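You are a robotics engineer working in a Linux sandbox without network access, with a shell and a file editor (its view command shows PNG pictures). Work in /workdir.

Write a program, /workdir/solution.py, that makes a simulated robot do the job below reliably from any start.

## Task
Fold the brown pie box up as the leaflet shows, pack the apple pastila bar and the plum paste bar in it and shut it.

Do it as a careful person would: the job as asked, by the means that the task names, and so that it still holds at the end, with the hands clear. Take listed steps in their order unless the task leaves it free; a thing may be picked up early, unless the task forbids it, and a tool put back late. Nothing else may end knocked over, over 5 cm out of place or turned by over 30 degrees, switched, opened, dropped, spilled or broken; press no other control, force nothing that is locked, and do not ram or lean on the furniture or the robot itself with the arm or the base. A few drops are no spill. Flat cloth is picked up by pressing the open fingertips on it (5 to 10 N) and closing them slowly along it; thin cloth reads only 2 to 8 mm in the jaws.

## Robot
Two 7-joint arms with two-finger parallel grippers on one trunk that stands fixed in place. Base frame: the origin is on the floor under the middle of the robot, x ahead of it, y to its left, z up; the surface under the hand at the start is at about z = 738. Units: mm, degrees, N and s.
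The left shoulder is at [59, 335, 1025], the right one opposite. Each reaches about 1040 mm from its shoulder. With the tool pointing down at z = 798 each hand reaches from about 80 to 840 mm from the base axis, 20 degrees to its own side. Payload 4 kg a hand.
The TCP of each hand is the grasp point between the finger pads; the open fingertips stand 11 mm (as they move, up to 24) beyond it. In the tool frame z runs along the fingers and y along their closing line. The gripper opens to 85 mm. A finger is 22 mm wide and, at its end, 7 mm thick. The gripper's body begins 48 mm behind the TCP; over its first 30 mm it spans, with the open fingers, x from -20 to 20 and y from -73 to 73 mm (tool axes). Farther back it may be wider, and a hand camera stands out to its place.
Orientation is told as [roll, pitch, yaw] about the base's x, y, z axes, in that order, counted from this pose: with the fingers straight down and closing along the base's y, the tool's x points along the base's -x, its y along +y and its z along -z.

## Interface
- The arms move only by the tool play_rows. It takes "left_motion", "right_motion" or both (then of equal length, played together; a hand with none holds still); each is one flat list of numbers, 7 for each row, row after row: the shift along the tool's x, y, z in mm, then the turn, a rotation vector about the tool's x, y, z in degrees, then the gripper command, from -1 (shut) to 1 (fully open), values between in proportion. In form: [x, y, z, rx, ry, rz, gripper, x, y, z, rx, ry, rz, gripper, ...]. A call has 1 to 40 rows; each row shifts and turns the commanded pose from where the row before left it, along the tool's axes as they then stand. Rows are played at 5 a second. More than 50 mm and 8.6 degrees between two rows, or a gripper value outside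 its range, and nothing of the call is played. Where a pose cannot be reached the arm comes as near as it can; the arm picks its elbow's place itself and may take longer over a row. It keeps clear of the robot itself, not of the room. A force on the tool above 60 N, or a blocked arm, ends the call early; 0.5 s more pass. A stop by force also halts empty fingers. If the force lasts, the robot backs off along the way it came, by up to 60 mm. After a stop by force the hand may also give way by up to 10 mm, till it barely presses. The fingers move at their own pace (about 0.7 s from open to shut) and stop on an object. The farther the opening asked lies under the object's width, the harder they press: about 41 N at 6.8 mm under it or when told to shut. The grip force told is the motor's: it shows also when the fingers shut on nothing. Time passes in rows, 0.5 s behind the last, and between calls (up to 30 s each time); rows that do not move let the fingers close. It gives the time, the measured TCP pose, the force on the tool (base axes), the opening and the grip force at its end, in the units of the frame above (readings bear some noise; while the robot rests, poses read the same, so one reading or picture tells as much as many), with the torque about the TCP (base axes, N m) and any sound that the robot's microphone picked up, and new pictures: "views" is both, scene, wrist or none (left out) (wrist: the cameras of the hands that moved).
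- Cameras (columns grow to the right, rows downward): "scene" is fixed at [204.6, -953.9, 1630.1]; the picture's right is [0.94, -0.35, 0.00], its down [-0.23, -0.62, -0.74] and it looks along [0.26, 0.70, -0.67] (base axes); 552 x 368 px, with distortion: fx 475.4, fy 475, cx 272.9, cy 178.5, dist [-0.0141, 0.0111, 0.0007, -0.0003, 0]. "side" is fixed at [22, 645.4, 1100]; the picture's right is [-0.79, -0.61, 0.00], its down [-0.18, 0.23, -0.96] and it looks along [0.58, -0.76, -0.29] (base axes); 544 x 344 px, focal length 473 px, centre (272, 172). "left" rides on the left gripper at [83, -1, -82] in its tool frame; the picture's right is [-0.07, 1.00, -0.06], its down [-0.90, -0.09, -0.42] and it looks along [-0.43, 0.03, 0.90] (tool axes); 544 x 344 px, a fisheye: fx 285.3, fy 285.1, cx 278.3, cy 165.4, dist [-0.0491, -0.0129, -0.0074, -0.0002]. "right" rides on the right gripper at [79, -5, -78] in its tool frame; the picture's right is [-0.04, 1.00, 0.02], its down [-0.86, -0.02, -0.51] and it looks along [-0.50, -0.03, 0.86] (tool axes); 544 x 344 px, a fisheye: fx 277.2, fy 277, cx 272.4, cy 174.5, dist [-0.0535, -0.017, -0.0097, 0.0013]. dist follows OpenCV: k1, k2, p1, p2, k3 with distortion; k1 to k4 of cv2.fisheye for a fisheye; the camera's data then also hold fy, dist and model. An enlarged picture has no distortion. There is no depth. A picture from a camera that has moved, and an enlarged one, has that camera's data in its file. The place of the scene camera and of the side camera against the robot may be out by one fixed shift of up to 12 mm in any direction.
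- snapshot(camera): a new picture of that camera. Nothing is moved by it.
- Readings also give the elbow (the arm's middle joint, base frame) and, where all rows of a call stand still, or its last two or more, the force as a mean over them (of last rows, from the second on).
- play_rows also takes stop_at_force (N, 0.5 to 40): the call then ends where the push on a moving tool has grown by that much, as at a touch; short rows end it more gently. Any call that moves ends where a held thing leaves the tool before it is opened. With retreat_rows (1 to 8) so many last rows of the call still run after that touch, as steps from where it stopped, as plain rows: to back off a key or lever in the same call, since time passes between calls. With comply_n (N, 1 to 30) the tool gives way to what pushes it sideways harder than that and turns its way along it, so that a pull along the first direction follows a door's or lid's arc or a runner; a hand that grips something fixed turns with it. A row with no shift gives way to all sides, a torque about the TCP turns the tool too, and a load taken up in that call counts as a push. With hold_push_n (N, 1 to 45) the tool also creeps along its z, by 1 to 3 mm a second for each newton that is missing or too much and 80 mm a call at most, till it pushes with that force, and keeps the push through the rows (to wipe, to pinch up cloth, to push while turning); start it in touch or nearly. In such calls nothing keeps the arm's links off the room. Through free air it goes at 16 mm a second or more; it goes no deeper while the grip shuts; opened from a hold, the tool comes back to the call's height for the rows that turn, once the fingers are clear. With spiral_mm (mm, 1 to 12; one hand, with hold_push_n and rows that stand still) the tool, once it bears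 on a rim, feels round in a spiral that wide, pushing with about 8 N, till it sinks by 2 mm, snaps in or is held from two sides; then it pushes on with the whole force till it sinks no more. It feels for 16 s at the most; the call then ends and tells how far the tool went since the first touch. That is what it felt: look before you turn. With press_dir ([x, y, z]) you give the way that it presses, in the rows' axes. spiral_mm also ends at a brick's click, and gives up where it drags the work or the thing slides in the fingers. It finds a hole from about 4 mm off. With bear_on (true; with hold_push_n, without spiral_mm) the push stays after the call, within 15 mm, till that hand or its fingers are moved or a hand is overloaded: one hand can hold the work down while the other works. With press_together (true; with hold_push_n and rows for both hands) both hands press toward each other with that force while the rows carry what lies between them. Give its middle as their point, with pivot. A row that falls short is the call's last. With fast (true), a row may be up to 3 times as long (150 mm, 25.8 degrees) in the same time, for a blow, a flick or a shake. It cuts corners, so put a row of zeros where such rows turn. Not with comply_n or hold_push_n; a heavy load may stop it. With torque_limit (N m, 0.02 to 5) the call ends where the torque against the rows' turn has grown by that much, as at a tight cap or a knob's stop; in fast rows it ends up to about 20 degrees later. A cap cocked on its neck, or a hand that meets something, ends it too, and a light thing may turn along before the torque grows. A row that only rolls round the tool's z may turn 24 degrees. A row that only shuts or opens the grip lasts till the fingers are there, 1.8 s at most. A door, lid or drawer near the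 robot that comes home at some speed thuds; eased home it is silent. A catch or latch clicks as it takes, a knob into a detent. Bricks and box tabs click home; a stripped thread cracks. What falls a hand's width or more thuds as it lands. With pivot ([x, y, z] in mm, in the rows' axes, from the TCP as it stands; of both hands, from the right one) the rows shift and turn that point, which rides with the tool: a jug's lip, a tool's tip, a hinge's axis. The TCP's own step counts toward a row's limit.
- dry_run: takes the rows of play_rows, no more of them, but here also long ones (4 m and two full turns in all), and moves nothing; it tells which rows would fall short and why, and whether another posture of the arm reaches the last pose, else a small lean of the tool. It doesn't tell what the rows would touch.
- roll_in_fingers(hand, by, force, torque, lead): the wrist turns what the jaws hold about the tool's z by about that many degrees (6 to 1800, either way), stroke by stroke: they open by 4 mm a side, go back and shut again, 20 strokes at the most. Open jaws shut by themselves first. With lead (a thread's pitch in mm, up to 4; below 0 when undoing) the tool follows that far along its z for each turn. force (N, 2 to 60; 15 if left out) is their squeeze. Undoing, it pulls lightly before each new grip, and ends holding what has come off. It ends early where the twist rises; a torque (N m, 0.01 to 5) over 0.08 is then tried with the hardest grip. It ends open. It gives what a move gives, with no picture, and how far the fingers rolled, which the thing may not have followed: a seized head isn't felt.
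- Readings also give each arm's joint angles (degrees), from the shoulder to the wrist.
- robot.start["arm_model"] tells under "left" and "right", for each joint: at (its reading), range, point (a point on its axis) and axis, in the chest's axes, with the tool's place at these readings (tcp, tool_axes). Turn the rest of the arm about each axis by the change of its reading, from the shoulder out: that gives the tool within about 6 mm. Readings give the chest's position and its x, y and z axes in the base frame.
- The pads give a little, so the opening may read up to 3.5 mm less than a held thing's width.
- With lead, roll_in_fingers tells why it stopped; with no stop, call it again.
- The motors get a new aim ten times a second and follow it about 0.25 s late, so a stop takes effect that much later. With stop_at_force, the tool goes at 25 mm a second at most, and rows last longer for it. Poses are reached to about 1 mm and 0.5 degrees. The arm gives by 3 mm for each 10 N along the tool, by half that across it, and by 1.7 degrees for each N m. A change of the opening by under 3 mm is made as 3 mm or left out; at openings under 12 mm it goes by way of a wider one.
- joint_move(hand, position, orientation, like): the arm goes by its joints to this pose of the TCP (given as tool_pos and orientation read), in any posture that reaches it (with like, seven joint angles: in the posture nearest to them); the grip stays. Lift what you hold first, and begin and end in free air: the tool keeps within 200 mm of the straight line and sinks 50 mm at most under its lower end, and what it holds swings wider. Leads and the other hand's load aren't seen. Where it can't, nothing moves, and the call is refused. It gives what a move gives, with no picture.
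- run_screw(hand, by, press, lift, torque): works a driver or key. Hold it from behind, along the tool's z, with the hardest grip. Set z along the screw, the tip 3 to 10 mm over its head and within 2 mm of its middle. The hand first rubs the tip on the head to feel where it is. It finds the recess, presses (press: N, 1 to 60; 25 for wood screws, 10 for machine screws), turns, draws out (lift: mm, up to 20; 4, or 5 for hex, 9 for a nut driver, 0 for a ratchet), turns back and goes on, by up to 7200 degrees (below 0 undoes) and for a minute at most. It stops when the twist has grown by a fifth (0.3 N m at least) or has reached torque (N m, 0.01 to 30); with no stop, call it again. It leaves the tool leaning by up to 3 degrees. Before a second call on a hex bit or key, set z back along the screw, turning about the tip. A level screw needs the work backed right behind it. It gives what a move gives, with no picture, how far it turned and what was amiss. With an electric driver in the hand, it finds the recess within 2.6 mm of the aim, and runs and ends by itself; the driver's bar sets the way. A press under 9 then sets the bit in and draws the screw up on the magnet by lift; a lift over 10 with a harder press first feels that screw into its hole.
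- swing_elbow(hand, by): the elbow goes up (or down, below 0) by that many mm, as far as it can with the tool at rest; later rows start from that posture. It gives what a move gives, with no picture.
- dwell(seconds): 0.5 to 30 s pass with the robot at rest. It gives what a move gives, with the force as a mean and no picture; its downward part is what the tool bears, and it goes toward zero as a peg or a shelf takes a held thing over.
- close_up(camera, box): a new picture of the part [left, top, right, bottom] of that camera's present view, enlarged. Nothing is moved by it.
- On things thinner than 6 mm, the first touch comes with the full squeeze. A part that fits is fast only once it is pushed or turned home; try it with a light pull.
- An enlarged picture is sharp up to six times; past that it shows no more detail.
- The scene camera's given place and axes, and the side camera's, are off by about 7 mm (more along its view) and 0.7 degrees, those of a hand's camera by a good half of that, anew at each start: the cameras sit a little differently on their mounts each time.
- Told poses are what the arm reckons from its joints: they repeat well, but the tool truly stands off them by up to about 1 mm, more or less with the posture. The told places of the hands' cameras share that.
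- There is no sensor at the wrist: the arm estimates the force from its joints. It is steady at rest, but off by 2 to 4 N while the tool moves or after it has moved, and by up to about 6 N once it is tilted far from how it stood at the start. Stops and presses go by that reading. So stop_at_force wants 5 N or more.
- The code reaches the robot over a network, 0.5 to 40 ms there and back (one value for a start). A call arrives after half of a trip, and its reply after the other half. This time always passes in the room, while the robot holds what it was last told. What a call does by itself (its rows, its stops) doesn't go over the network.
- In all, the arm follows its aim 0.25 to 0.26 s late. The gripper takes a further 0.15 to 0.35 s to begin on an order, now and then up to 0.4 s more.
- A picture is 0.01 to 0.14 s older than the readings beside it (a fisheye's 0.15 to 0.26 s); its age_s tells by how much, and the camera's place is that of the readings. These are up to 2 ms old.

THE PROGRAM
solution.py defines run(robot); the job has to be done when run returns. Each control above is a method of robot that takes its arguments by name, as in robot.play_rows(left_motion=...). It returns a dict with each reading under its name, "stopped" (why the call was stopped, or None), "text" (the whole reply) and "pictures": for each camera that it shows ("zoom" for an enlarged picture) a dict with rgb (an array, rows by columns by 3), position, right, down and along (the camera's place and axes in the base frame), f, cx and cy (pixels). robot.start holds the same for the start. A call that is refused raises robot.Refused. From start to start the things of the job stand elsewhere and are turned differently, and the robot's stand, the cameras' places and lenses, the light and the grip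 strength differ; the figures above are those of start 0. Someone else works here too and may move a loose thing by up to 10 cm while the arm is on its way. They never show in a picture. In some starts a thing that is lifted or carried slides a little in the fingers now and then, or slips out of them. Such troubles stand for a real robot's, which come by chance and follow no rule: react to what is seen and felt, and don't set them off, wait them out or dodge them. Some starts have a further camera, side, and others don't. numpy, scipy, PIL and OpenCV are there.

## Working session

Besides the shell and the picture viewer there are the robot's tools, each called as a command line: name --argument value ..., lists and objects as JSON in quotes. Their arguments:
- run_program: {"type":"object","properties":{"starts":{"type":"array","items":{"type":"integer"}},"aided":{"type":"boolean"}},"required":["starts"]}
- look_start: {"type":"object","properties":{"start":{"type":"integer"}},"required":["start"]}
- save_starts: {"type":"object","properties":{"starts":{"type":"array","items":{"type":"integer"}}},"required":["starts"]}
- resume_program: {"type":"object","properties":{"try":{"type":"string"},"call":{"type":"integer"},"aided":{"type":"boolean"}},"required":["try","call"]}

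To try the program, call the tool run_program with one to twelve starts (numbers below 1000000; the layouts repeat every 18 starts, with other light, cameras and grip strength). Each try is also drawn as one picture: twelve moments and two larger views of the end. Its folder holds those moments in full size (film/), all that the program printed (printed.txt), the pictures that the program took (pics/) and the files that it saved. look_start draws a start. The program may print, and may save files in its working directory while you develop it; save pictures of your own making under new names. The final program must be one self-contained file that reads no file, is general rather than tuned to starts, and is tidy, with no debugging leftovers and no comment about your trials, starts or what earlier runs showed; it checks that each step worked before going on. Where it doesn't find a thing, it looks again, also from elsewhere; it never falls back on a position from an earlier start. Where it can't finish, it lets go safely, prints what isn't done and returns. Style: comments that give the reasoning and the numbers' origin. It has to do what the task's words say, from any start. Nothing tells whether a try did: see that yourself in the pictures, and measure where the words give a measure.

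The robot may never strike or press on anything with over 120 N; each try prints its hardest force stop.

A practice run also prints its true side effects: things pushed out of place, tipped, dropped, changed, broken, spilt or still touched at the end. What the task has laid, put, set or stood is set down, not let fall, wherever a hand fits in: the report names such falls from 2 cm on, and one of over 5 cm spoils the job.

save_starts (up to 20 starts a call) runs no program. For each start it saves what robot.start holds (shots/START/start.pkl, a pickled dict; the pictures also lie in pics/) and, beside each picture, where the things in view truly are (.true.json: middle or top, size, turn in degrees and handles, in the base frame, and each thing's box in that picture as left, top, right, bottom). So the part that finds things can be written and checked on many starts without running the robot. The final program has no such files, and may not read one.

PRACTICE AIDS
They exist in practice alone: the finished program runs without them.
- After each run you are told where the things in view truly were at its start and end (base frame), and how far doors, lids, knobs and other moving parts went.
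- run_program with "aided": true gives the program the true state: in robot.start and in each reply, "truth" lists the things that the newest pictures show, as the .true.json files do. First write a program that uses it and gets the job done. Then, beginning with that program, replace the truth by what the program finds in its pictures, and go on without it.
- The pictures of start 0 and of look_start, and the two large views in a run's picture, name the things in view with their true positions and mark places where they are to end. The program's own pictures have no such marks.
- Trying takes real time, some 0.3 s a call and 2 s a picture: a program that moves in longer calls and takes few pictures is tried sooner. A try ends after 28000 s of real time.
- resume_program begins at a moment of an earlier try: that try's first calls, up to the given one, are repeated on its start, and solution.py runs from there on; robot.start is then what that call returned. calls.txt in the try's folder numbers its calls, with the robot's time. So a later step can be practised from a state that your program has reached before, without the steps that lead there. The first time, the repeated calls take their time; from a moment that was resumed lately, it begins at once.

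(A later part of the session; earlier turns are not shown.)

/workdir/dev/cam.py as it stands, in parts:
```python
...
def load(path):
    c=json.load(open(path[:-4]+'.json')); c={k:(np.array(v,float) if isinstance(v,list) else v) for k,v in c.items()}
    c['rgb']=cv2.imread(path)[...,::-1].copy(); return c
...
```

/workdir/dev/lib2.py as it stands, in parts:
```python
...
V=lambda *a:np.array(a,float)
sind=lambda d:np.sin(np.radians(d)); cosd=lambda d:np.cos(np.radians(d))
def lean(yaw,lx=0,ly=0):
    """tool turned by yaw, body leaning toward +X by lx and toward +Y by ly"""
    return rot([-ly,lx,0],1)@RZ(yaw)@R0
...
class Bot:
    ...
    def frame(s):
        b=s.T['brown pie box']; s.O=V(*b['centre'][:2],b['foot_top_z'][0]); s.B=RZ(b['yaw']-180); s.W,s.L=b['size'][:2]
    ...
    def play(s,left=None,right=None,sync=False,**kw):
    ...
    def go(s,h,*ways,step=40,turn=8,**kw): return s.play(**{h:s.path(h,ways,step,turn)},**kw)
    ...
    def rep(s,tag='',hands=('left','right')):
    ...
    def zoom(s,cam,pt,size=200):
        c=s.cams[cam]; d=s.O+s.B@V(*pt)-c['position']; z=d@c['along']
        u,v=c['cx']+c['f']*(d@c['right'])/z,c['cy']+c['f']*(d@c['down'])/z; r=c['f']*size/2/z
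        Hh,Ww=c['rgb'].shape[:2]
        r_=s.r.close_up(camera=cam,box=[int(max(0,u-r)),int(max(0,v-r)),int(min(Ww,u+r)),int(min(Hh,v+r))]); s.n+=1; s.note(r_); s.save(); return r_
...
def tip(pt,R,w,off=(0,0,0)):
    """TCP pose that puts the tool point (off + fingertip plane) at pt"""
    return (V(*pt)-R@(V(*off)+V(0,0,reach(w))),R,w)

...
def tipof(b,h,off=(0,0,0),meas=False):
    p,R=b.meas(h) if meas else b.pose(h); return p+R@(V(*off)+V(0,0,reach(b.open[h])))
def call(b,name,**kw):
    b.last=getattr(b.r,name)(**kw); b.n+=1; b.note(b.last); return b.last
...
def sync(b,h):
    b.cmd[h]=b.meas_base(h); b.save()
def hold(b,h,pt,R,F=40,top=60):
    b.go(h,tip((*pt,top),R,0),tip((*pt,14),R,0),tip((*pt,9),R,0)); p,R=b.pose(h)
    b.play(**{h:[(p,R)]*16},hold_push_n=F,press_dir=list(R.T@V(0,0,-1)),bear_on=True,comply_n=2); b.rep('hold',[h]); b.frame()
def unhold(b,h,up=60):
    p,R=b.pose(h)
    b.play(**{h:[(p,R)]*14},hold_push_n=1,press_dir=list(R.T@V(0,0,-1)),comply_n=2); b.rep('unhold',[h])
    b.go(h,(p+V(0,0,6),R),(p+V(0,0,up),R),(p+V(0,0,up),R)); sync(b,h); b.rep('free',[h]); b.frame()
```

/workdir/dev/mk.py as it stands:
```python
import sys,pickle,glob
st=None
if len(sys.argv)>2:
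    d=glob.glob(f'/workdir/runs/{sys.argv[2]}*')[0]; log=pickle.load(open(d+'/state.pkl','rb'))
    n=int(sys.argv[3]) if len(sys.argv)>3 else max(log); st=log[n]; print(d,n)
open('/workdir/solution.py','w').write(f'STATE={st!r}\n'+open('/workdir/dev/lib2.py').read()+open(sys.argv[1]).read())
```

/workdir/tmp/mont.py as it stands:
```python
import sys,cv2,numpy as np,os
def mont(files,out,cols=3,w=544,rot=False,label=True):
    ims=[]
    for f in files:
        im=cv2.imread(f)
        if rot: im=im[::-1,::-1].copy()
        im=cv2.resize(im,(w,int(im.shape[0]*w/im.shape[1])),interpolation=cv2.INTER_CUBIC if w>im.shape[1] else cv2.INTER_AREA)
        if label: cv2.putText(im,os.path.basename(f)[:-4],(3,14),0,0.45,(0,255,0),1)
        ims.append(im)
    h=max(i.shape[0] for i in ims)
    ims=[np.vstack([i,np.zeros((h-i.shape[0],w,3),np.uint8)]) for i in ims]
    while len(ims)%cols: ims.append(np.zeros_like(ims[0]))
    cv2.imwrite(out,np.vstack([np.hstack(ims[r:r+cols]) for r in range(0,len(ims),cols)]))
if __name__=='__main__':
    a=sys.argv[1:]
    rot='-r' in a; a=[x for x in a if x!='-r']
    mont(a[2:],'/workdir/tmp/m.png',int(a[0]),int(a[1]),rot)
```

resume_program --try "020_start16" --call 7 --aided true

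```text
start 16: the program ran to its end; ended at 169 s after 66 calls; force stops 0; side effects: pie box inner is still touched; picture: runs/022_start16/film.png
truly, at the start (base frame, mm): brown pie box middle [550.0, -223.0, 742.0], turned 166.0 degrees; apple pastila bar middle [498.0, 128.0, 761.0], turned 167.0 degrees; brown pie box inside top [550.0, -225.0, 743.0], turned 166.0 degrees; plum paste bar middle [519.0, 204.0, 761.0], turned 170.0 degrees; sweets board middle [517.0, 166.0, 747.0], turned 75.0 degrees; brown pie box right side middle [450.0, -199.0, 742.0], turned to -0.0 degrees (shut 90.0, open 0.0); brown pie box right back ear middle [424.0, -306.0, 742.0], turned to 0.0 degrees (shut 90.0, open 0.0); brown pie box back wall middle [524.0, -333.0, 742.0], turned to -0.0 degrees (shut 90.0, open 0.0); brown pie box right front ear middle [476.0, -93.0, 742.0], turned to -0.0 degrees (shut 90.0, open 0.0); brown pie box left side middle [651.0, -248.0, 742.0], turned to -0.0 degrees (shut 90.0, open 0.0); brown pie box front wall middle [577.0, -114.0, 742.0], turned to -0.0 degrees (shut 90.0, open 0.0); brown pie box left back ear middle [625.0, -354.0, 742.0], turned to 0.0 degrees (shut 90.0, open 0.0); brown pie box right lid wing middle [408.0, -420.0, 742.0], turned to 0.0 degrees (shut 90.0, open 0.0); brown pie box lid middle [499.0, -438.0, 742.0], turned to 0.0 degrees (shut 90.0, open 0.0); brown pie box wall top middle [584.0, -82.0, 742.0], turned to -0.0 degrees (shut 90.0, open 0.0); brown pie box inner wall middle [592.0, -51.0, 742.0], turned to 0.0 degrees (shut 90.0, open 0.0)
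truly, at the end (base frame, mm): brown pie box middle [550.0, -223.0, 742.0], turned 167.0 degrees; apple pastila bar middle [498.0, 128.0, 761.0], turned 167.0 degrees; brown pie box inside top [549.0, -225.0, 743.0], turned 167.0 degrees; plum paste bar middle [519.0, 204.0, 761.0], turned 170.0 degrees; brown pie box inner wall middle [588.0, -51.0, 742.0], turned to 0.2 degrees (shut 90.0, open 0.0); brown pie box wall top middle [581.0, -82.0, 742.0], turned to -0.2 degrees (shut 90.0, open 0.0); brown pie box front wall middle [574.0, -113.0, 742.0], turned to 0.0 degrees (shut 90.0, open 0.0); brown pie box left front ear middle [626.0, -151.0, 779.0], turned to 76.3 degrees (shut 90.0, open 0.0); brown pie box left back ear middle [587.0, -322.0, 779.0], turned to 75.3 degrees (shut 90.0, open 0.0); brown pie box right back ear middle [472.0, -296.0, 780.0], turned to 75.1 degrees (shut 90.0, open 0.0); brown pie box left side middle [632.0, -242.0, 769.0], turned to 68.3 degrees (shut 90.0, open 0.0); brown pie box right side middle [466.0, -205.0, 769.0], turned to 66.8 degrees (shut 90.0, open 0.0); brown pie box right front ear middle [510.0, -125.0, 779.0], turned to 76.1 degrees (shut 90.0, open 0.0); brown pie box back wall middle [525.0, -334.0, 742.0], turned to -0.0 degrees (shut 90.0, open 0.0); sweets board middle [517.0, 166.0, 747.0], turned 75.0 degrees; brown pie box lid middle [502.0, -439.0, 742.0], turned to 0.0 degrees (shut 90.0, open 0.0)
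truly, parts that move: brown pie box right side turns from 90 (shut) to 0 (open) degrees: -0 at the start, -0 to 136.5 on the way, 66.8 at the end; brown pie box right back ear turns from 90 (shut) to 0 (open) degrees: 0 at the start, -3.2 to 147.4 on the way, 75.1 at the end; brown pie box back wall turns from 90 (shut) to 0 (open) degrees: -0 at the start, -0.2 to 0.2 on the way, -0 at the end; brown pie box right front ear turns from 90 (shut) to 0 (open) degrees: -0 at the start, -3.2 to 148.4 on the way, 76.1 at the end; brown pie box left side turns from 90 (shut) to 0 (open) degrees: -0 at the start, -0 to 135.3 on the way, 68.3 at the end; brown pie box front wall turns from 90 (shut) to 0 (open) degrees: -0 at the start, -0.8 to -0 on the way, 0 at the end; brown pie box left back ear turns from 90 (shut) to 0 (open) degrees: 0 at the start, -1.4 to 147.9 on the way, 75.3 at the end; brown pie box right lid wing turns from 90 (shut) to 0 (open) degrees: 0 at the start, 0 to 0 on the way, 0 at the end
164056
13 in | r e[-6 -0 1] F[-13 1 8] g0 |  box[0, 0, 2] y166 t0
14 up | r e[-6 -1 -2] F[-10 1 0] g0 | ns=33 box[0, 0, 2] y167 t0
16 off | ns=11 box[0, 0, 2] y167 t0
18 up | r e[-5 -0 5] F[-13 -3 14] g0 | ns=63 box[1, -1, 2] y167 t0
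19 off | ns=28 box[1, -1, 2] y167 t0
20 up | r e[-1 0 -2] F[-3 2 -1] g0 | ns=88 box[1, -1, 2] y167 t0
21 over | r e[-2 -0 1] F[-6 -1 5] g0 | ns=136 nfe=-3 nbe=-3 box[1, -1, 2] y167 t0
22 off | ns=68 nfe=-1 nbe=-1 box[1, -1, 2] y167 t0
z0 -0.06060203771556871
27 in | r e[6 -1 2] F[10 2 -1] g0 |  box[0, 0, 2] y167 t0
28 up | r e[5 -1 1] F[8 1 -0] g0 | fs=36 box[0, 0, 2] y167 t0
30 off | fs=12 box[0, 0, 2] y167 t0
32 up | r e[5 -1 6] F[7 3 2] g0 | fs=61 box[0, 0, 2] y167 t0
33 off | fs=28 box[0, 0, 2] y167 t0
34 up | r e[1 -1 0] F[4 1 -1] g0 | fs=89 box[0, 0, 2] y167 t0
35 over | r e[2 -1 3] F[4 -0 5] g0 | fs=135 ffe=-1 fbe=-1 box[0, 0, 2] y167 t0
36 off | fs=68 box[0, 0, 2] y167 t0
40 grip | l e[3 -1 -6] F[-0 3 40] g0 | r e[-0 -0 1] F[-1 -0 2] g3 | fs=80 fbe=-0 box[0, 0, 2] y167 t0
41 ear | r e[-0 -1 1] F[-2 0 2] g3 | fbe=90 box[0, 0, 2] y167 t0
42 ear | r e[-0 -1 1] F[-3 2 3] g3 | fbe=148 box[0, 0, 2] y167 t0
   torque [0.04, -0.22, 0.02] [-7.4, 55.2, -21.3, 70.0, 15.0, 67.3, -85.1]
44 off | fs=68 fbe=75 box[0, 0, 2] y167 t0
47 grip | l e[3 -1 -6] F[-0 3 40] g0 | r e[-1 -1 1] F[-2 -1 0] g3 | ns=80 nbe=0 box[0, 0, 2] y167 t0
48 ear | r e[0 -0 1] F[-0 4 1] g3 | nbe=90 box[0, 0, 2] y167 t0
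49 ear | r e[0 1 1] F[-1 5 -1] g3 | nbe=147 box[0, 0, 2] y167 t0
   torque [-0.19, 0.15, -0.15] [-15.6, 40.6, -41.1, 117.1, 59.2, 35.8, -22.7]
51 off | ns=68 nbe=75 box[0, 0, 2] y167 t0
53 unhold | l e[-3 0 -4] F[2 1 3] g0 |  box[-6, 3, 2] y167 t0
54 free | l e[0 0 0] F[1 0 0] g0 |  box[-6, 3, 2] y167 t0
56 hold | l e[2 0 -6] F[-1 1 40] g0 |  box[0, -1, 2] y167 t0
59 grip | l e[2 0 -6] F[-1 1 40] g0 | r e[0 -2 1] F[-1 2 -1] g3 | ns=80 nfe=0 box[0, 0, 2] y167 t0
60 ear | r e[-2 -0 0] F[-7 4 1] g3 | nfe=91 box[1, 0, 2] y167 t0
61 ear | r e[-0 2 0] F[-4 6 -2] g3 | nfe=148 box[1, 0, 2] y167 t0
   torque [-0.39, -0.04, 0.06] [14.4, 37.4, -14.7, 109.5, 31.3, 29.4, -123.4]
63 off | ns=67 nfe=76 box[2, 0, 2] y167 t0
67 grip | l e[2 0 -6] F[-1 1 40] g0 | r e[0 -1 1] F[-1 2 3] g3 | fs=79 box[0, 0, 1] y167 t0
68 ear | r e[1 1 1] F[-2 3 -0] g3 | ffe=90 box[0, 0, 1] y167 t0
69 ear | r e[0 1 2] F[-1 6 1] g3 | fs=80 ffe=148 box[0, 0, 1] y167 t0
   torque [-0.51, 0.12, 0.25] [-7.6, 66.4, -50.3, 60.3, 39.9, 78.6, 10.2]
71 off | fs=68 ffe=76 box[0, 0, 1] y167 t0
```

```bash
cd /workdir
tail -3 runs/022_start16/calls.txt; ls runs/022_start16/pics | tail; python3 tmp/mont.py 2 500 $(ls runs/022_start16/pics/*zoom.png | tail -2)
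```

```text
71 166.1 s play_rows
72 168.8 s play_rows
73 168.8 s close_up
071_zoom.json
071_zoom.png
098_zoom.json
098_zoom.png
```

View /workdir/tmp/m.png

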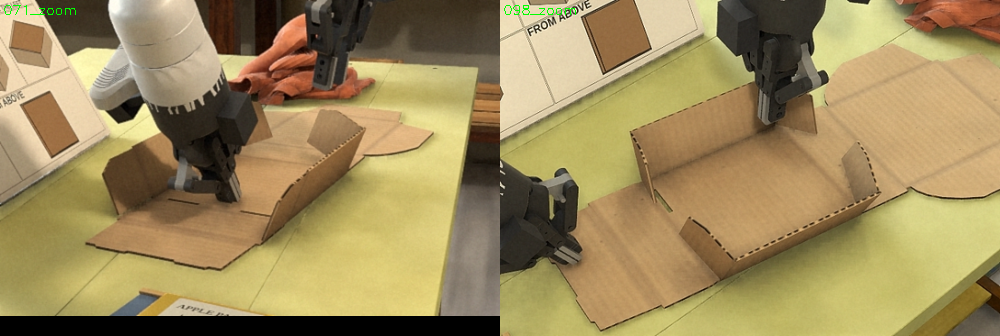

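```bash
cd /workdir && cat > dev/kin.py <<'E'
import numpy as np, pickle
from scipy.spatial.transform import Rotation as Rot
class Arm:
    def __init__(s,start,h):
        m=start['arm_model'][h]; s.at=np.array(m['at']); s.range=np.array(m['range'])
        C=np.array(start['chest axes']).T; c=np.array(start['chest position'])
        s.pt=np.array(m['point'])@C.T+c; s.ax=np.array(m['axis'])@C.T; s.tcp=C@np.array(m['tcp'])+c; s.R=C@np.array(m['tool_axes']).T
    def fk(s,q):
        Q=np.eye(3); t=np.zeros(3); P=[];A=[]
        Rs=Rot.from_rotvec(s.ax*np.radians(np.asarray(q)-s.at)[:,None]).as_matrix()
        for p,a,R in zip(s.pt,s.ax,Rs):
            P.append(Q@p+t); A.append(Q@a); t=t+Q@(p-R@p); Q=Q@R
        P,A=np.array(P),np.array(A); p=Q@s.tcp+t
        return p,Q@s.R,np.vstack([np.cross(A,p-P).T,A.T]),P
E
python3 - <<'E'
import sys,json; sys.path+=['/workdir/dev']
from kin import *
from scipy.optimize import least_squares
st=pickle.load(open('/workdir/shots/16/start.pkl','rb')); arms={h:Arm(st,h) for h in('left','right')}
R0=np.diag([-1.,1,-1]); D=[]
for run in ('017','018','019','020'):
    for l in open(f'/workdir/runs/{run}_start16/readings.txt'):
        d=json.loads(l)
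        if run=='018' and d['n']>42: break
        for h in arms:
            F=np.array(d[h+'_force']); 
            if np.linalg.norm(F)<8: continue
            p,R,J,P=arms[h].fk(d[h+'_joint angles'])
            Rm=Rot.from_euler('xyz',d[h+'_orientation'],degrees=True).as_matrix()@R0
            e=np.r_[np.array(d[h+'_tool_pos'])-d['cmd'][h][0],Rot.from_matrix(Rm@np.array(d['cmd'][h][1]).T).as_rotvec()]
            D.append((h,J,np.r_[F,np.array(d[h+'_torque'])*1000],e,np.linalg.norm(p-d[h+'_tool_pos'])))
print(len(D),'fk err',max(d[4] for d in D))
w=np.r_[1,1,1,100,100,100]
def res(c): return np.concatenate([(J@(c*1e-6*(J.T@F))-e)*w for h,J,F,e,_ in D]+[.2*(c-1.5)])
r=least_squares(res,np.ones(7),loss='soft_l1'); print(r.x.round(2))
for h,J,F,e,_ in D[::14]: print(h,F[:3].round(),(e*w).round(1),(J@(r.x*1e-6*(J.T@F))*w).round(1))
E
```

```text
186 fk err 1.9680287133742809
[  1.4    2.05  -0.65  -0.81   5.54   6.87 -17.32]
left [-5.  5. 20.] [ 1.  -0.9 15.3 -0.6 -0.3 -0.1] [ 2.2 -1.1 14.6 -0.8 -0.9 -0. ]
left [-4.  2. 32.] [ 5.8 -4.6 27.5 -2.7 -1.5 -0.2] [ 5.1 -5.4 27.2 -2.3 -2.   0.4]
left [-4.  3. 32.] [ 6.  -4.8 27.5 -2.8 -1.3 -0. ] [ 5.1 -5.4 27.3 -2.4 -2.   0.4]
left [-5.  5. 37.] [ 5.  -4.3 29.1 -2.3 -1.2 -0.4] [ 5.4 -4.8 30.6 -2.4 -2.   0.3]
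left [-4.  2. 32.] [ 5.8 -4.7 27.3 -2.9 -1.4 -0. ] [ 5.2 -5.4 27.  -2.3 -2.   0.4]
left [-3.  2. 31.] [ 7.4 -5.1 27.7 -2.8 -1.7  0.3] [ 6.7 -5.5 27.6 -2.5 -2.4  0.7]
left [-2.  1. 31.] [ 7.5 -5.2 27.8 -3.  -1.8  0.3] [ 7.1 -5.5 27.4 -2.5 -2.5  0.8]
left [-2.  1. 31.] [ 7.5 -5.3 27.8 -3.  -1.8  0.3] [ 7.1 -5.5 27.3 -2.5 -2.5  0.8]
left [-1.  0. 30.] [ 7.6 -5.4 27.8 -3.  -1.8  0.3] [ 7.3 -5.6 27.2 -2.5 -2.6  0.9]
right [-9.  1.  5.] [-5.4  0.8  0.3 -0.2  0.7  0.7] [-2.7 -0.7 -0.5 -0.4  1.2  0.2]
right [-14.   5.  12.] [-8.7  1.7  1.7 -0.1  1.4  1.1] [-3.5 -1.  -0.2 -0.6  1.6  0.3]
right [-13.   2.   8.] [-6.9  0.8 -0.2  0.1  1.4  0.7] [-1.2 -0.8 -0.1 -0.6  0.8 -0.8]
left [ 3. -1. 30.] [ 9.7 -5.4 27.7 -3.1 -2.3  1. ] [10.6 -5.6 28.3 -2.8 -3.4  1.4]
left [-4.  8. 39.] [ 6.3 -5.6 32.5 -3.1 -1.6 -0.4] [ 7.1 -4.  32.5 -2.5 -2.2  0.6]
```

```bash
cd /workdir && cat > tmp/fitk.py <<'E'
import sys,json; sys.path+=['/workdir/dev']
from kin import *
from scipy.optimize import least_squares
st=pickle.load(open('/workdir/shots/16/start.pkl','rb')); arms={h:Arm(st,h) for h in('left','right')}
R0=np.diag([-1.,1,-1]); D=[]
for run in ('018','019','020'):
    for l in open(f'/workdir/runs/{run}_start16/readings.txt'):
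        d=json.loads(l)
        if run=='018' and d['n']>42: break
        for h in arms:
            F=np.array(d[h+'_force']); 
            if np.linalg.norm(F)<8 or (h=='left' and d['n']%5): continue
            p,R,J,P=arms[h].fk(d[h+'_joint angles'])
            Rm=Rot.from_euler('xyz',d[h+'_orientation'],degrees=True).as_matrix()@R0
            e=np.r_[np.array(d[h+'_tool_pos'])-d['cmd'][h][0],Rot.from_matrix(Rm@np.array(d['cmd'][h][1]).T).as_rotvec()]
            D.append((h,J,np.r_[F,np.cross(R[:,2]*24,F)],e))
w=np.r_[1,1,1,100,100,100]
for name,ex,n in (('2',lambda c:np.r_[[c[0]]*4,[c[1]]*3],2),('7',lambda c:c,7)):
    def res(c): return np.concatenate([(J@(ex(c)*1e-6*(J.T@F))-e)*w for h,J,F,e in D])
    r=least_squares(res,np.ones(n),loss='soft_l1',bounds=(0,20)); print(r.x.round(2),np.sqrt(np.mean(r.fun**2)))
    for h,J,F,e in D[::12]: print(h,F[:3].round(),(e*w).round(1),(J@(ex(r.x)*1e-6*(J.T@F))*w).round(1))
E
python3 tmp/fitk.py
```

```text
[1.41 1.9 ] 1.8496469579597432
left [-6.  4. 19.] [ 1.3 -0.6 15.5 -1.2 -0.4 -0.2] [ 1.1 -6.  13.1 -1.5 -0.9 -0.3]
left [-4.  2. 32.] [ 5.7 -4.6 27.3 -2.9 -1.4 -0.2] [  6.  -11.5  25.3  -3.   -2.4  -0.1]
right [-7.  2. 10.] [-2.7  0.6  1.8  0.1  0.3  0.5] [-2.5  0.9  0.6 -0.   0.3  0.3]
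right [-6.  5. -4.] [-5.   0.6 -2.8  0.2  0.9  0.3] [-4.7  2.4 -1.6  0.2  1.   0.5]
right [-0. -2.  8.] [-0.8 -0.4  1.6 -0.4 -0.3  0.4] [ 1.6 -0.3  1.3 -0.1 -0.5 -0.1]
left [ 1. -1. 30.] [ 8.5 -5.6 27.8 -3.  -2.   0.7] [ 10.5 -11.3  27.   -3.3  -3.2   0.5]
[2.78 1.89 0.   0.   2.9  5.61 0.  ] 1.10712707453837
left [-6.  4. 19.] [ 1.3 -0.6 15.5 -1.2 -0.4 -0.2] [-0.1 -3.6 14.6 -1.  -0.6 -0.5]
left [-4.  2. 32.] [ 5.7 -4.6 27.3 -2.9 -1.4 -0.2] [ 4.9 -7.2 26.7 -2.2 -2.3 -0. ]
right [-7.  2. 10.] [-2.7  0.6  1.8  0.1  0.3  0.5] [-1.3  0.4  1.3 -0.3  0.2  0.2]
right [-6.  5. -4.] [-5.   0.6 -2.8  0.2  0.9  0.3] [-3.6  2.4 -1.8 -0.   1.   0.4]
right [-0. -2.  8.] [-0.8 -0.4  1.6 -0.4 -0.3  0.4] [ 1.5 -0.9  1.5 -0.1 -0.5 -0.2]
left [ 1. -1. 30.] [ 8.5 -5.6 27.8 -3.  -2.   0.7] [10.6 -6.6 27.9 -2.5 -3.4  1. ]
```

```bash
cd /workdir && cat > dev/sB.py <<'E'
def run(robot):
    b=Bot(robot); b.frame(); W,L,H=b.W,b.L,58
    hold(b,'right',(0,-30),lean(90,0,-15),top=100)
    unhold(b,'left',30)
    R=lean(180,-12,0); off=(0,7,0); D=2*H+5
    def at(y,z,R=R,w=0,off=off): return tip((0,L/2+y,z),R,w,off)
    b.go('left',at(D+10,30),at(D+10,10),at(D+10,10)); b.go('left',at(D+10,-2),at(D+10,-2),step=3); z0=tipof(b,'left',off,True)[2]; print('z0',z0)
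    b.go('left',at(D-8,z0-2.5),at(D-8,z0-2.5),step=3); b.rep('in',['left'])
    r=tipof(b,'left',off,True)[1]-L/2; c=r-(D-8); print('r',r)
    b.go('left',*[at(r*cosd(a)-c,z0+r*sind(a)) for a in np.arange(0,15,2)],hold_push_n=8,press_dir=list(R.T@V(0,-1,0))); b.rep('up',['left'])
    b.go('left',*[at(r*cosd(a)-c,z0+r*sind(a)) for a in np.arange(16,31,2)],hold_push_n=6,press_dir=list(R.T@V(0,-1,0))); b.rep('up',['left'])
    b.zoom('scene',(0,80,40),300)
    b.go('left',at(D+10,z0+40),at(D+14,z0+30),at(D+14,z0+30),step=6); sync(b,'left'); b.rep('off',[])
E
python3 dev/mk.py dev/sB.py 022 73
```

```text
/workdir/runs/022_start16 73
```

resume_program --try "022_start16" --call 73 --aided true

```text
start 16: the program ran to its end; ended at 192 s after 11 calls; force stops 0; side effects: pie box is still touched; picture: runs/023_start16/film.png
truly, at the start (base frame, mm): brown pie box middle [550.0, -223.0, 742.0], turned 166.0 degrees; apple pastila bar middle [498.0, 128.0, 761.0], turned 167.0 degrees; brown pie box inside top [550.0, -225.0, 743.0], turned 166.0 degrees; plum paste bar middle [519.0, 204.0, 761.0], turned 170.0 degrees; sweets board middle [517.0, 166.0, 747.0], turned 75.0 degrees; brown pie box right side middle [450.0, -199.0, 742.0], turned to -0.0 degrees (shut 90.0, open 0.0); brown pie box right back ear middle [424.0, -306.0, 742.0], turned to 0.0 degrees (shut 90.0, open 0.0); brown pie box back wall middle [524.0, -333.0, 742.0], turned to -0.0 degrees (shut 90.0, open 0.0); brown pie box right front ear middle [476.0, -93.0, 742.0], turned to -0.0 degrees (shut 90.0, open 0.0); brown pie box left side middle [651.0, -248.0, 742.0], turned to -0.0 degrees (shut 90.0, open 0.0); brown pie box front wall middle [577.0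, -114.0, 742.0], turned to -0.0 degrees (shut 90.0, open 0.0); brown pie box left back ear middle [625.0, -354.0, 742.0], turned to 0.0 degrees (shut 90.0, open 0.0); brown pie box right lid wing middle [408.0, -420.0, 742.0], turned to 0.0 degrees (shut 90.0, open 0.0); brown pie box lid middle [499.0, -438.0, 742.0], turned to 0.0 degrees (shut 90.0, open 0.0); brown pie box wall top middle [584.0, -82.0, 742.0], turned to -0.0 degrees (shut 90.0, open 0.0); brown pie box inner wall middle [592.0, -51.0, 742.0], turned to 0.0 degrees (shut 90.0, open 0.0)
truly, at the end (base frame, mm): brown pie box middle [549.0, -224.0, 742.0], turned 167.0 degrees; apple pastila bar middle [498.0, 128.0, 761.0], turned 167.0 degrees; brown pie box inside top [549.0, -225.0, 743.0], turned 167.0 degrees; plum paste bar middle [519.0, 204.0, 761.0], turned 170.0 degrees; brown pie box inner wall middle [588.0, -51.0, 744.0], turned to 0.4 degrees (shut 90.0, open 0.0); brown pie box left back ear middle [587.0, -322.0, 779.0], turned to 75.3 degrees (shut 90.0, open 0.0); brown pie box back wall middle [525.0, -334.0, 742.0], turned to 0.0 degrees (shut 90.0, open 0.0); brown pie box right back ear middle [472.0, -297.0, 780.0], turned to 75.1 degrees (shut 90.0, open 0.0); brown pie box left side middle [632.0, -242.0, 769.0], turned to 68.3 degrees (shut 90.0, open 0.0); brown pie box wall top middle [581.0, -82.0, 743.0], turned to 0.2 degrees (shut 90.0, open 0.0); brown pie box right side middle [466.0, -205.0, 769.0], turned to 66.8 degrees (shut 90.0, open 0.0); brown pie box front wall middle [574.0, -113.0, 742.0], turned to 0.8 degrees (shut 90.0, open 0.0); brown pie box left front ear middle [626.0, -151.0, 779.0], turned to 76.3 degrees (shut 90.0, open 0.0); brown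 pie box right front ear middle [510.0, -125.0, 779.0], turned to 76.1 degrees (shut 90.0, open 0.0); brown pie box lid middle [502.0, -439.0, 742.0], turned to -0.0 degrees (shut 90.0, open 0.0); sweets board middle [517.0, 166.0, 747.0], turned 75.0 degrees
truly, parts that move: brown pie box right side turns from 90 (shut) to 0 (open) degrees: -0 at the start, -0 to 136.5 on the way, 66.8 at the end; brown pie box right back ear turns from 90 (shut) to 0 (open) degrees: 0 at the start, -3.2 to 147.4 on the way, 75.1 at the end; brown pie box back wall turns from 90 (shut) to 0 (open) degrees: -0 at the start, -0.2 to 0.2 on the way, 0 at the end; brown pie box right front ear turns from 90 (shut) to 0 (open) degrees: -0 at the start, -3.2 to 148.4 on the way, 76.1 at the end; brown pie box left side turns from 90 (shut) to 0 (open) degrees: -0 at the start, -0 to 135.3 on the way, 68.3 at the end; brown pie box front wall turns from 90 (shut) to 0 (open) degrees: -0 at the start, -0.8 to 5.9 on the way, 0.8 at the end; brown pie box left back ear turns from 90 (shut) to 0 (open) degrees: 0 at the start, -1.4 to 147.9 on the way, 75.3 at the end; brown pie box right lid wing turns from 90 (shut) to 0 (open) degrees: 0 at the start, 0 to 0 on the way, 0 at the end
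75 hold | r e[3 -0 -4] F[2 2 40] g0 |  box[0, 0, 2] y167 t0
76 unhold | l e[-4 2 -4] F[0 1 1] g0 |  box[0, 0, 2] y167 t0
77 free | l e[0 0 0] F[-2 0 -1] g0 |  box[0, 0, 2] y167 t0
z0 2.3261372898744277
80 in | l e[1 5 3] F[-0 6 4] g0 |  box[0, 0, 2] y167 t0
r 118.58227582769888
81 up | l e[2 4 -1] F[1 5 -0] g0 | fw=6 wt=8 iw=8 box[-1, -1, 2] y167 t0
82 up | l e[-0 -2 0] F[1 0 -1] g0 | fw=1 wt=0 iw=0 box[-1, -1, 2] y167 t0
84 off |  box[-1, -1, 2] y167 t0
```

```bash
cd /workdir && cat > dev/sB.py <<'E'
def run(robot):
    b=Bot(robot); b.frame(); W,L,H=b.W,b.L,58
    R=lean(180,-12,0); off=(0,7,0); D=2*H+5; P=H+3.5
    def at(y,z,R=R,w=0,off=off): return tip((0,L/2+y,z),R,w,off)
    b.go('left',at(D+10,30),at(D+10,10),at(D+10,10)); b.go('left',at(D+10,-2),at(D+10,-2),step=3); z0=tipof(b,'left',off,True)[2]; print('z0',z0)
    b.go('left',at(D-11,z0-2.5),at(D-11,z0-2.5),step=3); b.rep('in',['left'])
    r=tipof(b,'left',off,True)[1]-L/2-P; c=r+P-(D-11); print('r',r)
    for a0 in (0,15,30):
        b.go('left',*[at(P+r*cosd(a)-c,z0+r*sind(a)) for a in np.arange(a0+3,a0+16,3)],hold_push_n=10,press_dir=list(R.T@V(0,-1,0)),bear_on=True); b.rep('up',['left'])
    b.go('left',at(D+10,z0+25),at(D+14,z0+20),at(D+14,z0+20),step=6); sync(b,'left'); b.rep('off',[])
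    R2=lean(180,-12,10); r=H+2
    def pad(y,z,R=R,w=70): return tip((0,L/2+y,z),R,w,(0,-w/2,0))
    b.go('left',pad(D+8,30,R2),pad(D+8,30,R2),pad(D+8,30,R2),pad(D+8,z0+1.5,R2),step=10)
    a0=8
    b.go('left',*[pad(P+(r-5)*cosd(a),z0+1.5+(r-3)*(sind(a)-sind(a0)),R2) for a in range(a0,60,5)],step=5); b.rep('up',['left'])
    b.go('left',pad(P+14,42),pad(P+4,42),step=5); b.rep('up',['left'])
    b.zoom('scene',(0,110,50),260)
    b.play(left=[pad(P+4,42,R,w) for w in (70,60,50,40,30,20,12,3)]+[at(P+2.5,42,R,0,(0,0,0))]*4); b.rep('pinch',['left'])
    for a0 in (0,45):
        b.go('left',*[at(H*cosd(a)+6*(1-a/90),42+H*sind(a)+2*a/90,R,0,(0,0,0)) for a in range(a0+5,a0+46,5)]); b.rep('raise',['left'])
    b.zoom('scene',(0,60,50),260)
E
python3 dev/mk.py dev/sB.py 023 77
```

```text
/workdir/runs/023_start16 77
```

resume_program --try "023_start16" --call 77 --aided true

```text
start 16: the program ran to its end; ended at 213 s after 15 calls; force stops 0; side effects: pie box is still touched; pie box inner is still touched; picture: runs/024_start16/film.png
truly, at the start (base frame, mm): brown pie box middle [550.0, -223.0, 742.0], turned 166.0 degrees; apple pastila bar middle [498.0, 128.0, 761.0], turned 167.0 degrees; brown pie box inside top [550.0, -225.0, 743.0], turned 166.0 degrees; plum paste bar middle [519.0, 204.0, 761.0], turned 170.0 degrees; sweets board middle [517.0, 166.0, 747.0], turned 75.0 degrees; brown pie box right side middle [450.0, -199.0, 742.0], turned to -0.0 degrees (shut 90.0, open 0.0); brown pie box right back ear middle [424.0, -306.0, 742.0], turned to 0.0 degrees (shut 90.0, open 0.0); brown pie box back wall middle [524.0, -333.0, 742.0], turned to -0.0 degrees (shut 90.0, open 0.0); brown pie box right front ear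 middle [476.0, -93.0, 742.0], turned to -0.0 degrees (shut 90.0, open 0.0); brown pie box left side middle [651.0, -248.0, 742.0], turned to -0.0 degrees (shut 90.0, open 0.0); brown pie box front wall middle [577.0, -114.0, 742.0], turned to -0.0 degrees (shut 90.0, open 0.0); brown pie box left back ear middle [625.0, -354.0, 742.0], turned to 0.0 degrees (shut 90.0, open 0.0); brown pie box right lid wing middle [408.0, -420.0, 742.0], turned to 0.0 degrees (shut 90.0, open 0.0); brown pie box lid middle [499.0, -438.0, 742.0], turned to 0.0 degrees (shut 90.0, open 0.0); brown pie box wall top middle [584.0, -82.0, 742.0], turned to -0.0 degrees (shut 90.0, open 0.0); brown pie box inner wall middle [592.0, -51.0, 742.0], turned to 0.0 degrees (shut 90.0, open 0.0)
truly, at the end (base frame, mm): brown pie box middle [549.0, -224.0, 742.0], turned 167.0 degrees; apple pastila bar middle [498.0, 128.0, 761.0], turned 167.0 degrees; brown pie box inside top [549.0, -226.0, 743.0], turned 167.0 degrees; plum paste bar middle [519.0, 204.0, 761.0], turned 170.0 degrees; brown pie box inner wall middle [569.0, -136.0, 834.0], turned to 11.9 degrees (shut 90.0, open 0.0); brown pie box wall top middle [570.0, -132.0, 802.0], turned to 5.9 degrees (shut 90.0, open 0.0); brown pie box left back ear middle [589.0, -323.0, 780.0], turned to 75.3 degrees (shut 90.0, open 0.0); brown pie box back wall middle [525.0, -334.0, 742.0], turned to 0.0 degrees (shut 90.0, open 0.0); brown pie box right back ear middle [471.0, -297.0, 780.0], turned to 75.1 degrees (shut 90.0, open 0.0); brown pie box left side middle [633.0, -243.0, 768.0], turned to 65.9 degrees (shut 90.0, open 0.0); brown pie box right side middle [465.0, -205.0, 768.0], turned to 64.9 degrees (shut 90.0, open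 0.0); brown pie box front wall middle [568.0, -137.0, 771.0], turned to 79.9 degrees (shut 90.0, open 0.0); brown pie box right front ear middle [508.0, -130.0, 780.0], turned to 84.8 degrees (shut 90.0, open 0.0); brown pie box left front ear middle [626.0, -156.0, 780.0], turned to 84.9 degrees (shut 90.0, open 0.0); brown pie box lid middle [501.0, -439.0, 742.0], turned to -0.0 degrees (shut 90.0, open 0.0); brown pie box left lid wing middle [590.0, -463.0, 742.0], turned to 0.0 degrees (shut 90.0, open 0.0)
truly, parts that move: brown pie box right side turns from 90 (shut) to 0 (open) degrees: -0 at the start, -0 to 66.8 on the way, 64.9 at the end; brown pie box right back ear turns from 90 (shut) to 0 (open) degrees: 0 at the start, 0 to 75.1 on the way, 75.1 at the end; brown pie box back wall turns from 90 (shut) to 0 (open) degrees: -0 at the start, -0 to -0 on the way, 0 at the end; brown pie box right front ear turns from 90 (shut) to 0 (open) degrees: -0 at the start, -0 to 84.8 on the way, 84.8 at the end; brown pie box left side turns from 90 (shut) to 0 (open) degrees: -0 at the start, -0 to 68.3 on the way, 65.9 at the end; brown pie box front wall turns from 90 (shut) to 0 (open) degrees: -0 at the start, -0 to 79.9 on the way, 79.9 at the end; brown pie box left back ear turns from 90 (shut) to 0 (open) degrees: 0 at the start, 0 to 75.3 on the way, 75.3 at the end; brown pie box right lid wing turns from 90 (shut) to 0 (open) degrees: 0 at the start, 0 to 0 on the way, 0 at the end
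z0 2.1792107966218666
80 in | l e[1 8 3] F[-2 8 6] g0 |  box[-1, 0, 2] y167 t0
r 56.82234484680828
81 up | l e[1 8 -2] F[-1 10 -0] g0 | wt=6 iw=6 box[-1, -1, 2] y167 t0
82 up | l e[1 7 -1] F[-1 10 2] g0 | fw=1 wt=13 iw=13 box[-1, -1, 2] y167 t0
83 up | l e[1 6 1] F[-0 8 2] g0 | fw=-0 wt=20 iw=25 box[-1, -1, 2] y167 t0
84 off | wt=5 iw=7 box[-1, -1, 2] y167 t0
86 up | l e[1 3 2] F[-3 5 2] g71 | fw=6 wt=22 iw=26 box[-1, -1, 2] y167 t0
87 up | l e[0 2 1] F[-0 1 1] g70 | fw=4 wt=26 iw=57 box[-1, -1, 2] y167 t0
89 pinch | l e[0 -0 1] F[-2 -2 -1] g4 | fw=6 wt=23 iw=59 box[-1, -1, 2] y167 t0
90 raise | l e[0 -0 -3] F[-0 -3 -8] g4 | fw=47 wt=11 iw=30 box[-1, -1, 2] y167 t0
91 raise | l e[1 3 8] F[-2 5 5] g4 | ns=65 fs=66 nfe=85 ffe=85 fw=80 wt=6 iw=12 box[-1, -1, 2] y167 t0
```

```bash
cd /workdir && cp dev/sB.py dev/s_front1.py && cat > dev/sB.py <<'E'
def run(robot):
    b=Bot(robot); b.frame(); W,L,H=b.W,b.L,58
    R=lean(180,-12,0)
    def at(y,z,w,R=R): return tip((0,L/2+y,z),R,w)
    b.go('left',at(-2,109,0),at(-5,109,0),step=4); b.rep('raise',['left'])
    b.play(left=[at(-5,109,0),at(0,109,16),at(8,107,24),at(20,103,30),at(35,100,36),at(50,98,40)]); b.rep('open',['left'])
    b.go('left',at(55,135,40),step=10); b.rep('off',[])
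    def inner(y,z,w,l): return tip((0,L/2+y,z),lean(180,-12,l),w,(0,w/2,0))
    b.go('left',inner(85,135,70,20),inner(80,85,70,20),step=15)
    b.go('left',inner(45,85,70,20),inner(15,95,70,20),inner(-5,95,70,20),step=6); b.rep('push',['left'])
    r=34
    for g,w,l in [(30,70,20),(50,70,25),(70,70,25),(90,44,25),(110,41,22),(130,34,15),(150,24,6),(165,16,0)]:
        b.go('left',inner(-3.5-r*sind(g)+3*max(0,cosd(g)),H+3+r*cosd(g),w,l),step=3); b.rep(f'roll{g}',['left'])
        if g in (90,130): b.zoom('scene',(0,60,40),240)
    for w in (13,9):
        b.play(left=[at(-3.5,24,w)]*4); b.rep(f'pinch{w}',['left']); print(b.last['left_grip_force'])
    b.zoom('scene',(0,60,40),240)
    b.play(left=[at(-3.5,24,40)]*4); b.rep('open',['left'])
E
python3 dev/mk.py dev/sB.py 024 92
```

```text
/workdir/runs/024_start16 92
```

resume_program --try "024_start16" --call 92 --aided true

```text
start 16: the program crashed; ended at 234 s after 16 calls; force stops 0; side effects: pie box is still touched; pie box inner is still touched; picture: runs/025_start16/film.png
truly, at the start (base frame, mm): brown pie box middle [550.0, -223.0, 742.0], turned 166.0 degrees; apple pastila bar middle [498.0, 128.0, 761.0], turned 167.0 degrees; brown pie box inside top [550.0, -225.0, 743.0], turned 166.0 degrees; plum paste bar middle [519.0, 204.0, 761.0], turned 170.0 degrees; sweets board middle [517.0, 166.0, 747.0], turned 75.0 degrees; brown pie box right side middle [450.0, -199.0, 742.0], turned to -0.0 degrees (shut 90.0, open 0.0); brown pie box right back ear middle [424.0, -306.0, 742.0], turned to 0.0 degrees (shut 90.0, open 0.0); brown pie box back wall middle [524.0, -333.0, 742.0], turned to -0.0 degrees (shut 90.0, open 0.0); brown pie box right front ear middle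 [476.0, -93.0, 742.0], turned to -0.0 degrees (shut 90.0, open 0.0); brown pie box left side middle [651.0, -248.0, 742.0], turned to -0.0 degrees (shut 90.0, open 0.0); brown pie box front wall middle [577.0, -114.0, 742.0], turned to -0.0 degrees (shut 90.0, open 0.0); brown pie box left back ear middle [625.0, -354.0, 742.0], turned to 0.0 degrees (shut 90.0, open 0.0); brown pie box right lid wing middle [408.0, -420.0, 742.0], turned to 0.0 degrees (shut 90.0, open 0.0); brown pie box lid middle [499.0, -438.0, 742.0], turned to 0.0 degrees (shut 90.0, open 0.0); brown pie box wall top middle [584.0, -82.0, 742.0], turned to -0.0 degrees (shut 90.0, open 0.0); brown pie box inner wall middle [592.0, -51.0, 742.0], turned to 0.0 degrees (shut 90.0, open 0.0)
truly, at the end (base frame, mm): brown pie box middle [549.0, -224.0, 742.0], turned 167.0 degrees; apple pastila bar middle [498.0, 128.0, 761.0], turned 167.0 degrees; plum paste bar middle [519.0, 204.0, 761.0], turned 170.0 degrees; brown pie box inner wall middle [559.0, -181.0, 810.0], turned to 49.3 degrees (shut 90.0, open 0.0); brown pie box wall top middle [565.0, -152.0, 802.0], turned to 22.3 degrees (shut 90.0, open 0.0); brown pie box front wall middle [567.0, -146.0, 771.0], turned to 98.3 degrees (shut 90.0, open 0.0); brown pie box left back ear middle [586.0, -322.0, 779.0], turned to 75.3 degrees (shut 90.0, open 0.0); brown pie box right back ear middle [475.0, -298.0, 778.0], turned to 75.1 degrees (shut 90.0, open 0.0); brown pie box back wall middle [525.0, -334.0, 742.0], turned to 0.0 degrees (shut 90.0, open 0.0); brown pie box right front ear middle [504.0, -148.0, 777.0], turned to 123.2 degrees (shut 90.0, open 0.0); brown pie box left front ear middle [623.0, -175.0, 777.0], turned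 to 124.2 degrees (shut 90.0, open 0.0); brown pie box left side middle [631.0, -242.0, 769.0], turned to 70.3 degrees (shut 90.0, open 0.0); brown pie box right side middle [468.0, -206.0, 769.0], turned to 71.2 degrees (shut 90.0, open 0.0); brown pie box lid middle [501.0, -439.0, 742.0], turned to -0.0 degrees (shut 90.0, open 0.0); brown pie box left lid wing middle [590.0, -463.0, 742.0], turned to 0.0 degrees (shut 90.0, open 0.0); brown pie box right lid wing middle [411.0, -423.0, 742.0], turned to 0.0 degrees (shut 90.0, open 0.0)
truly, parts that move: brown pie box right side turns from 90 (shut) to 0 (open) degrees: -0 at the start, -0 to 71.3 on the way, 71.2 at the end; brown pie box right back ear turns from 90 (shut) to 0 (open) degrees: 0 at the start, 0 to 75.1 on the way, 75.1 at the end; brown pie box back wall turns from 90 (shut) to 0 (open) degrees: -0 at the start, -0 to -0 on the way, 0 at the end; brown pie box right front ear turns from 90 (shut) to 0 (open) degrees: -0 at the start, -0 to 127.1 on the way, 123.2 at the end; brown pie box left side turns from 90 (shut) to 0 (open) degrees: -0 at the start, -0 to 70.8 on the way, 70.3 at the end; brown pie box front wall turns from 90 (shut) to 0 (open) degrees: -0 at the start, -0 to 100.2 on the way, 98.3 at the end; brown pie box left back ear turns from 90 (shut) to 0 (open) degrees: 0 at the start, 0 to 75.3 on the way, 75.3 at the end; brown pie box right lid wing turns from 90 (shut) to 0 (open) degrees: 0 at the start, 0 to 0 on the way, 0 at the end
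93 raise | l e[2 3 3] F[-0 4 -2] g4 | nfe=89 ffe=89 fw=88 wt=4 iw=2 box[0, 0, 2] y167 t0
94 open | l e[-0 -0 1] F[-2 -2 -1] g40 | nfe=76 ffe=76 fw=42 wt=11 iw=22 box[0, 0, 2] y167 t0
95 off |  box[0, 0, 2] y167 t0
97 push | l e[-0 0 0] F[-3 1 -0] g70 | fs=64 nfe=86 ffe=86 fw=82 wt=14 iw=28 box[0, 0, 2] y167 t0
98 roll30 | l e[1 -0 1] F[1 2 0] g70 | nfe=93 ffe=93 fw=88 wt=15 iw=33 box[0, 0, 2] y167 t0
99 roll50 | l e[1 -0 2] F[-1 2 4] g71 | nfe=104 ffe=104 fw=92 wt=17 iw=39 box[0, 0, 2] y167 t0
100 roll70 | l e[1 -2 5] F[-1 -1 5] g71 | ns=67 fs=67 nfe=116 ffe=116 fw=97 wt=18 iw=44 box[0, 0, 2] y167 t0
101 roll90 | l e[1 -2 12] F[-4 2 15] g46 | ns=69 fs=69 nfe=123 ffe=123 fw=100 iw=48 box[0, 0, 2] y167 t0
103 roll110 | l e[1 -5 22] F[-9 3 25] g43 | nfe=126 ffe=126 wt=20 box[0, 0, 2] y167 t0
104 roll130 | l e[1 -11 31] F[-12 1 37] g36 | ns=71 fs=71 nfe=127 ffe=127 iw=50 box[0, 0, 2] y167 t0
   >> 106 ['stopped in row 2 (left hand): the arm was blocked; the commanded pose is now the measured one']
106 roll150 | l e[0 0 0] F[-2 2 5] g23 | nfe=125 ffe=126 wt=22 box[0, 0, 2] y167 t0
   >> 107 ['stopped in row 2 (left hand): the held thing left the tool; the commanded pose is now the measured one']
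107 roll165 | l e[0 0 0] F[-1 2 3] g16 | nfe=123 ffe=124 fw=98 iw=49 box[0, 0, 2] y167 t0
Traceback (most recent call last):
  File "solution.py", line 146, in run
    b.play(left=[at(-3.5,24,w)]*4); b.rep(f'pinch{w}',['left']); print(b.last['left_grip_force'])
    ~~~~~~^^^^^^^^^^^^^^^^^^^^^^^^
  File "solution.py", line 58, in play
    s.last=s.r.play_rows(**args,**kw); s.n+=1; s.note(s.last)
           ~~~~~~~~~~~~~^^^^^^^^^^^^^
Refused: row 1 steps farther than a row can; nothing moved
```

```bash
cd /workdir && cp dev/sB.py dev/s_roll1.py
cat > dev/sB.py <<'E'
def run(robot):
    b=Bot(robot); b.frame(); W,L,H=b.W,b.L,58
    s=-1;Y=-22;R=lean(90); off=(0,-7,0)
    def at(x,z,R=R): return tip((s*(W/2+x),Y,z),R,0,off)
    def arc(a,r=46): return at(r*cosd(a)+1.5*sind(a),1.5+r*sind(a)-1.5*cosd(a))
    b.go('right',*[arc(a) for a in (100,110,120,130,140)],step=6); b.rep('over',['right'])
    for a in (150,160,168,176,184):
        b.go('right',arc(a),step=4); b.rep(f'over{a}',['right'])
    b.go('right',*[arc(a) for a in (170,150,130,110,90)],at(15,60),at(25,100),step=10); b.rep('off',[])
E
python3 dev/mk.py dev/sB.py 022 20
```

```text
/workdir/runs/022_start16 20
```

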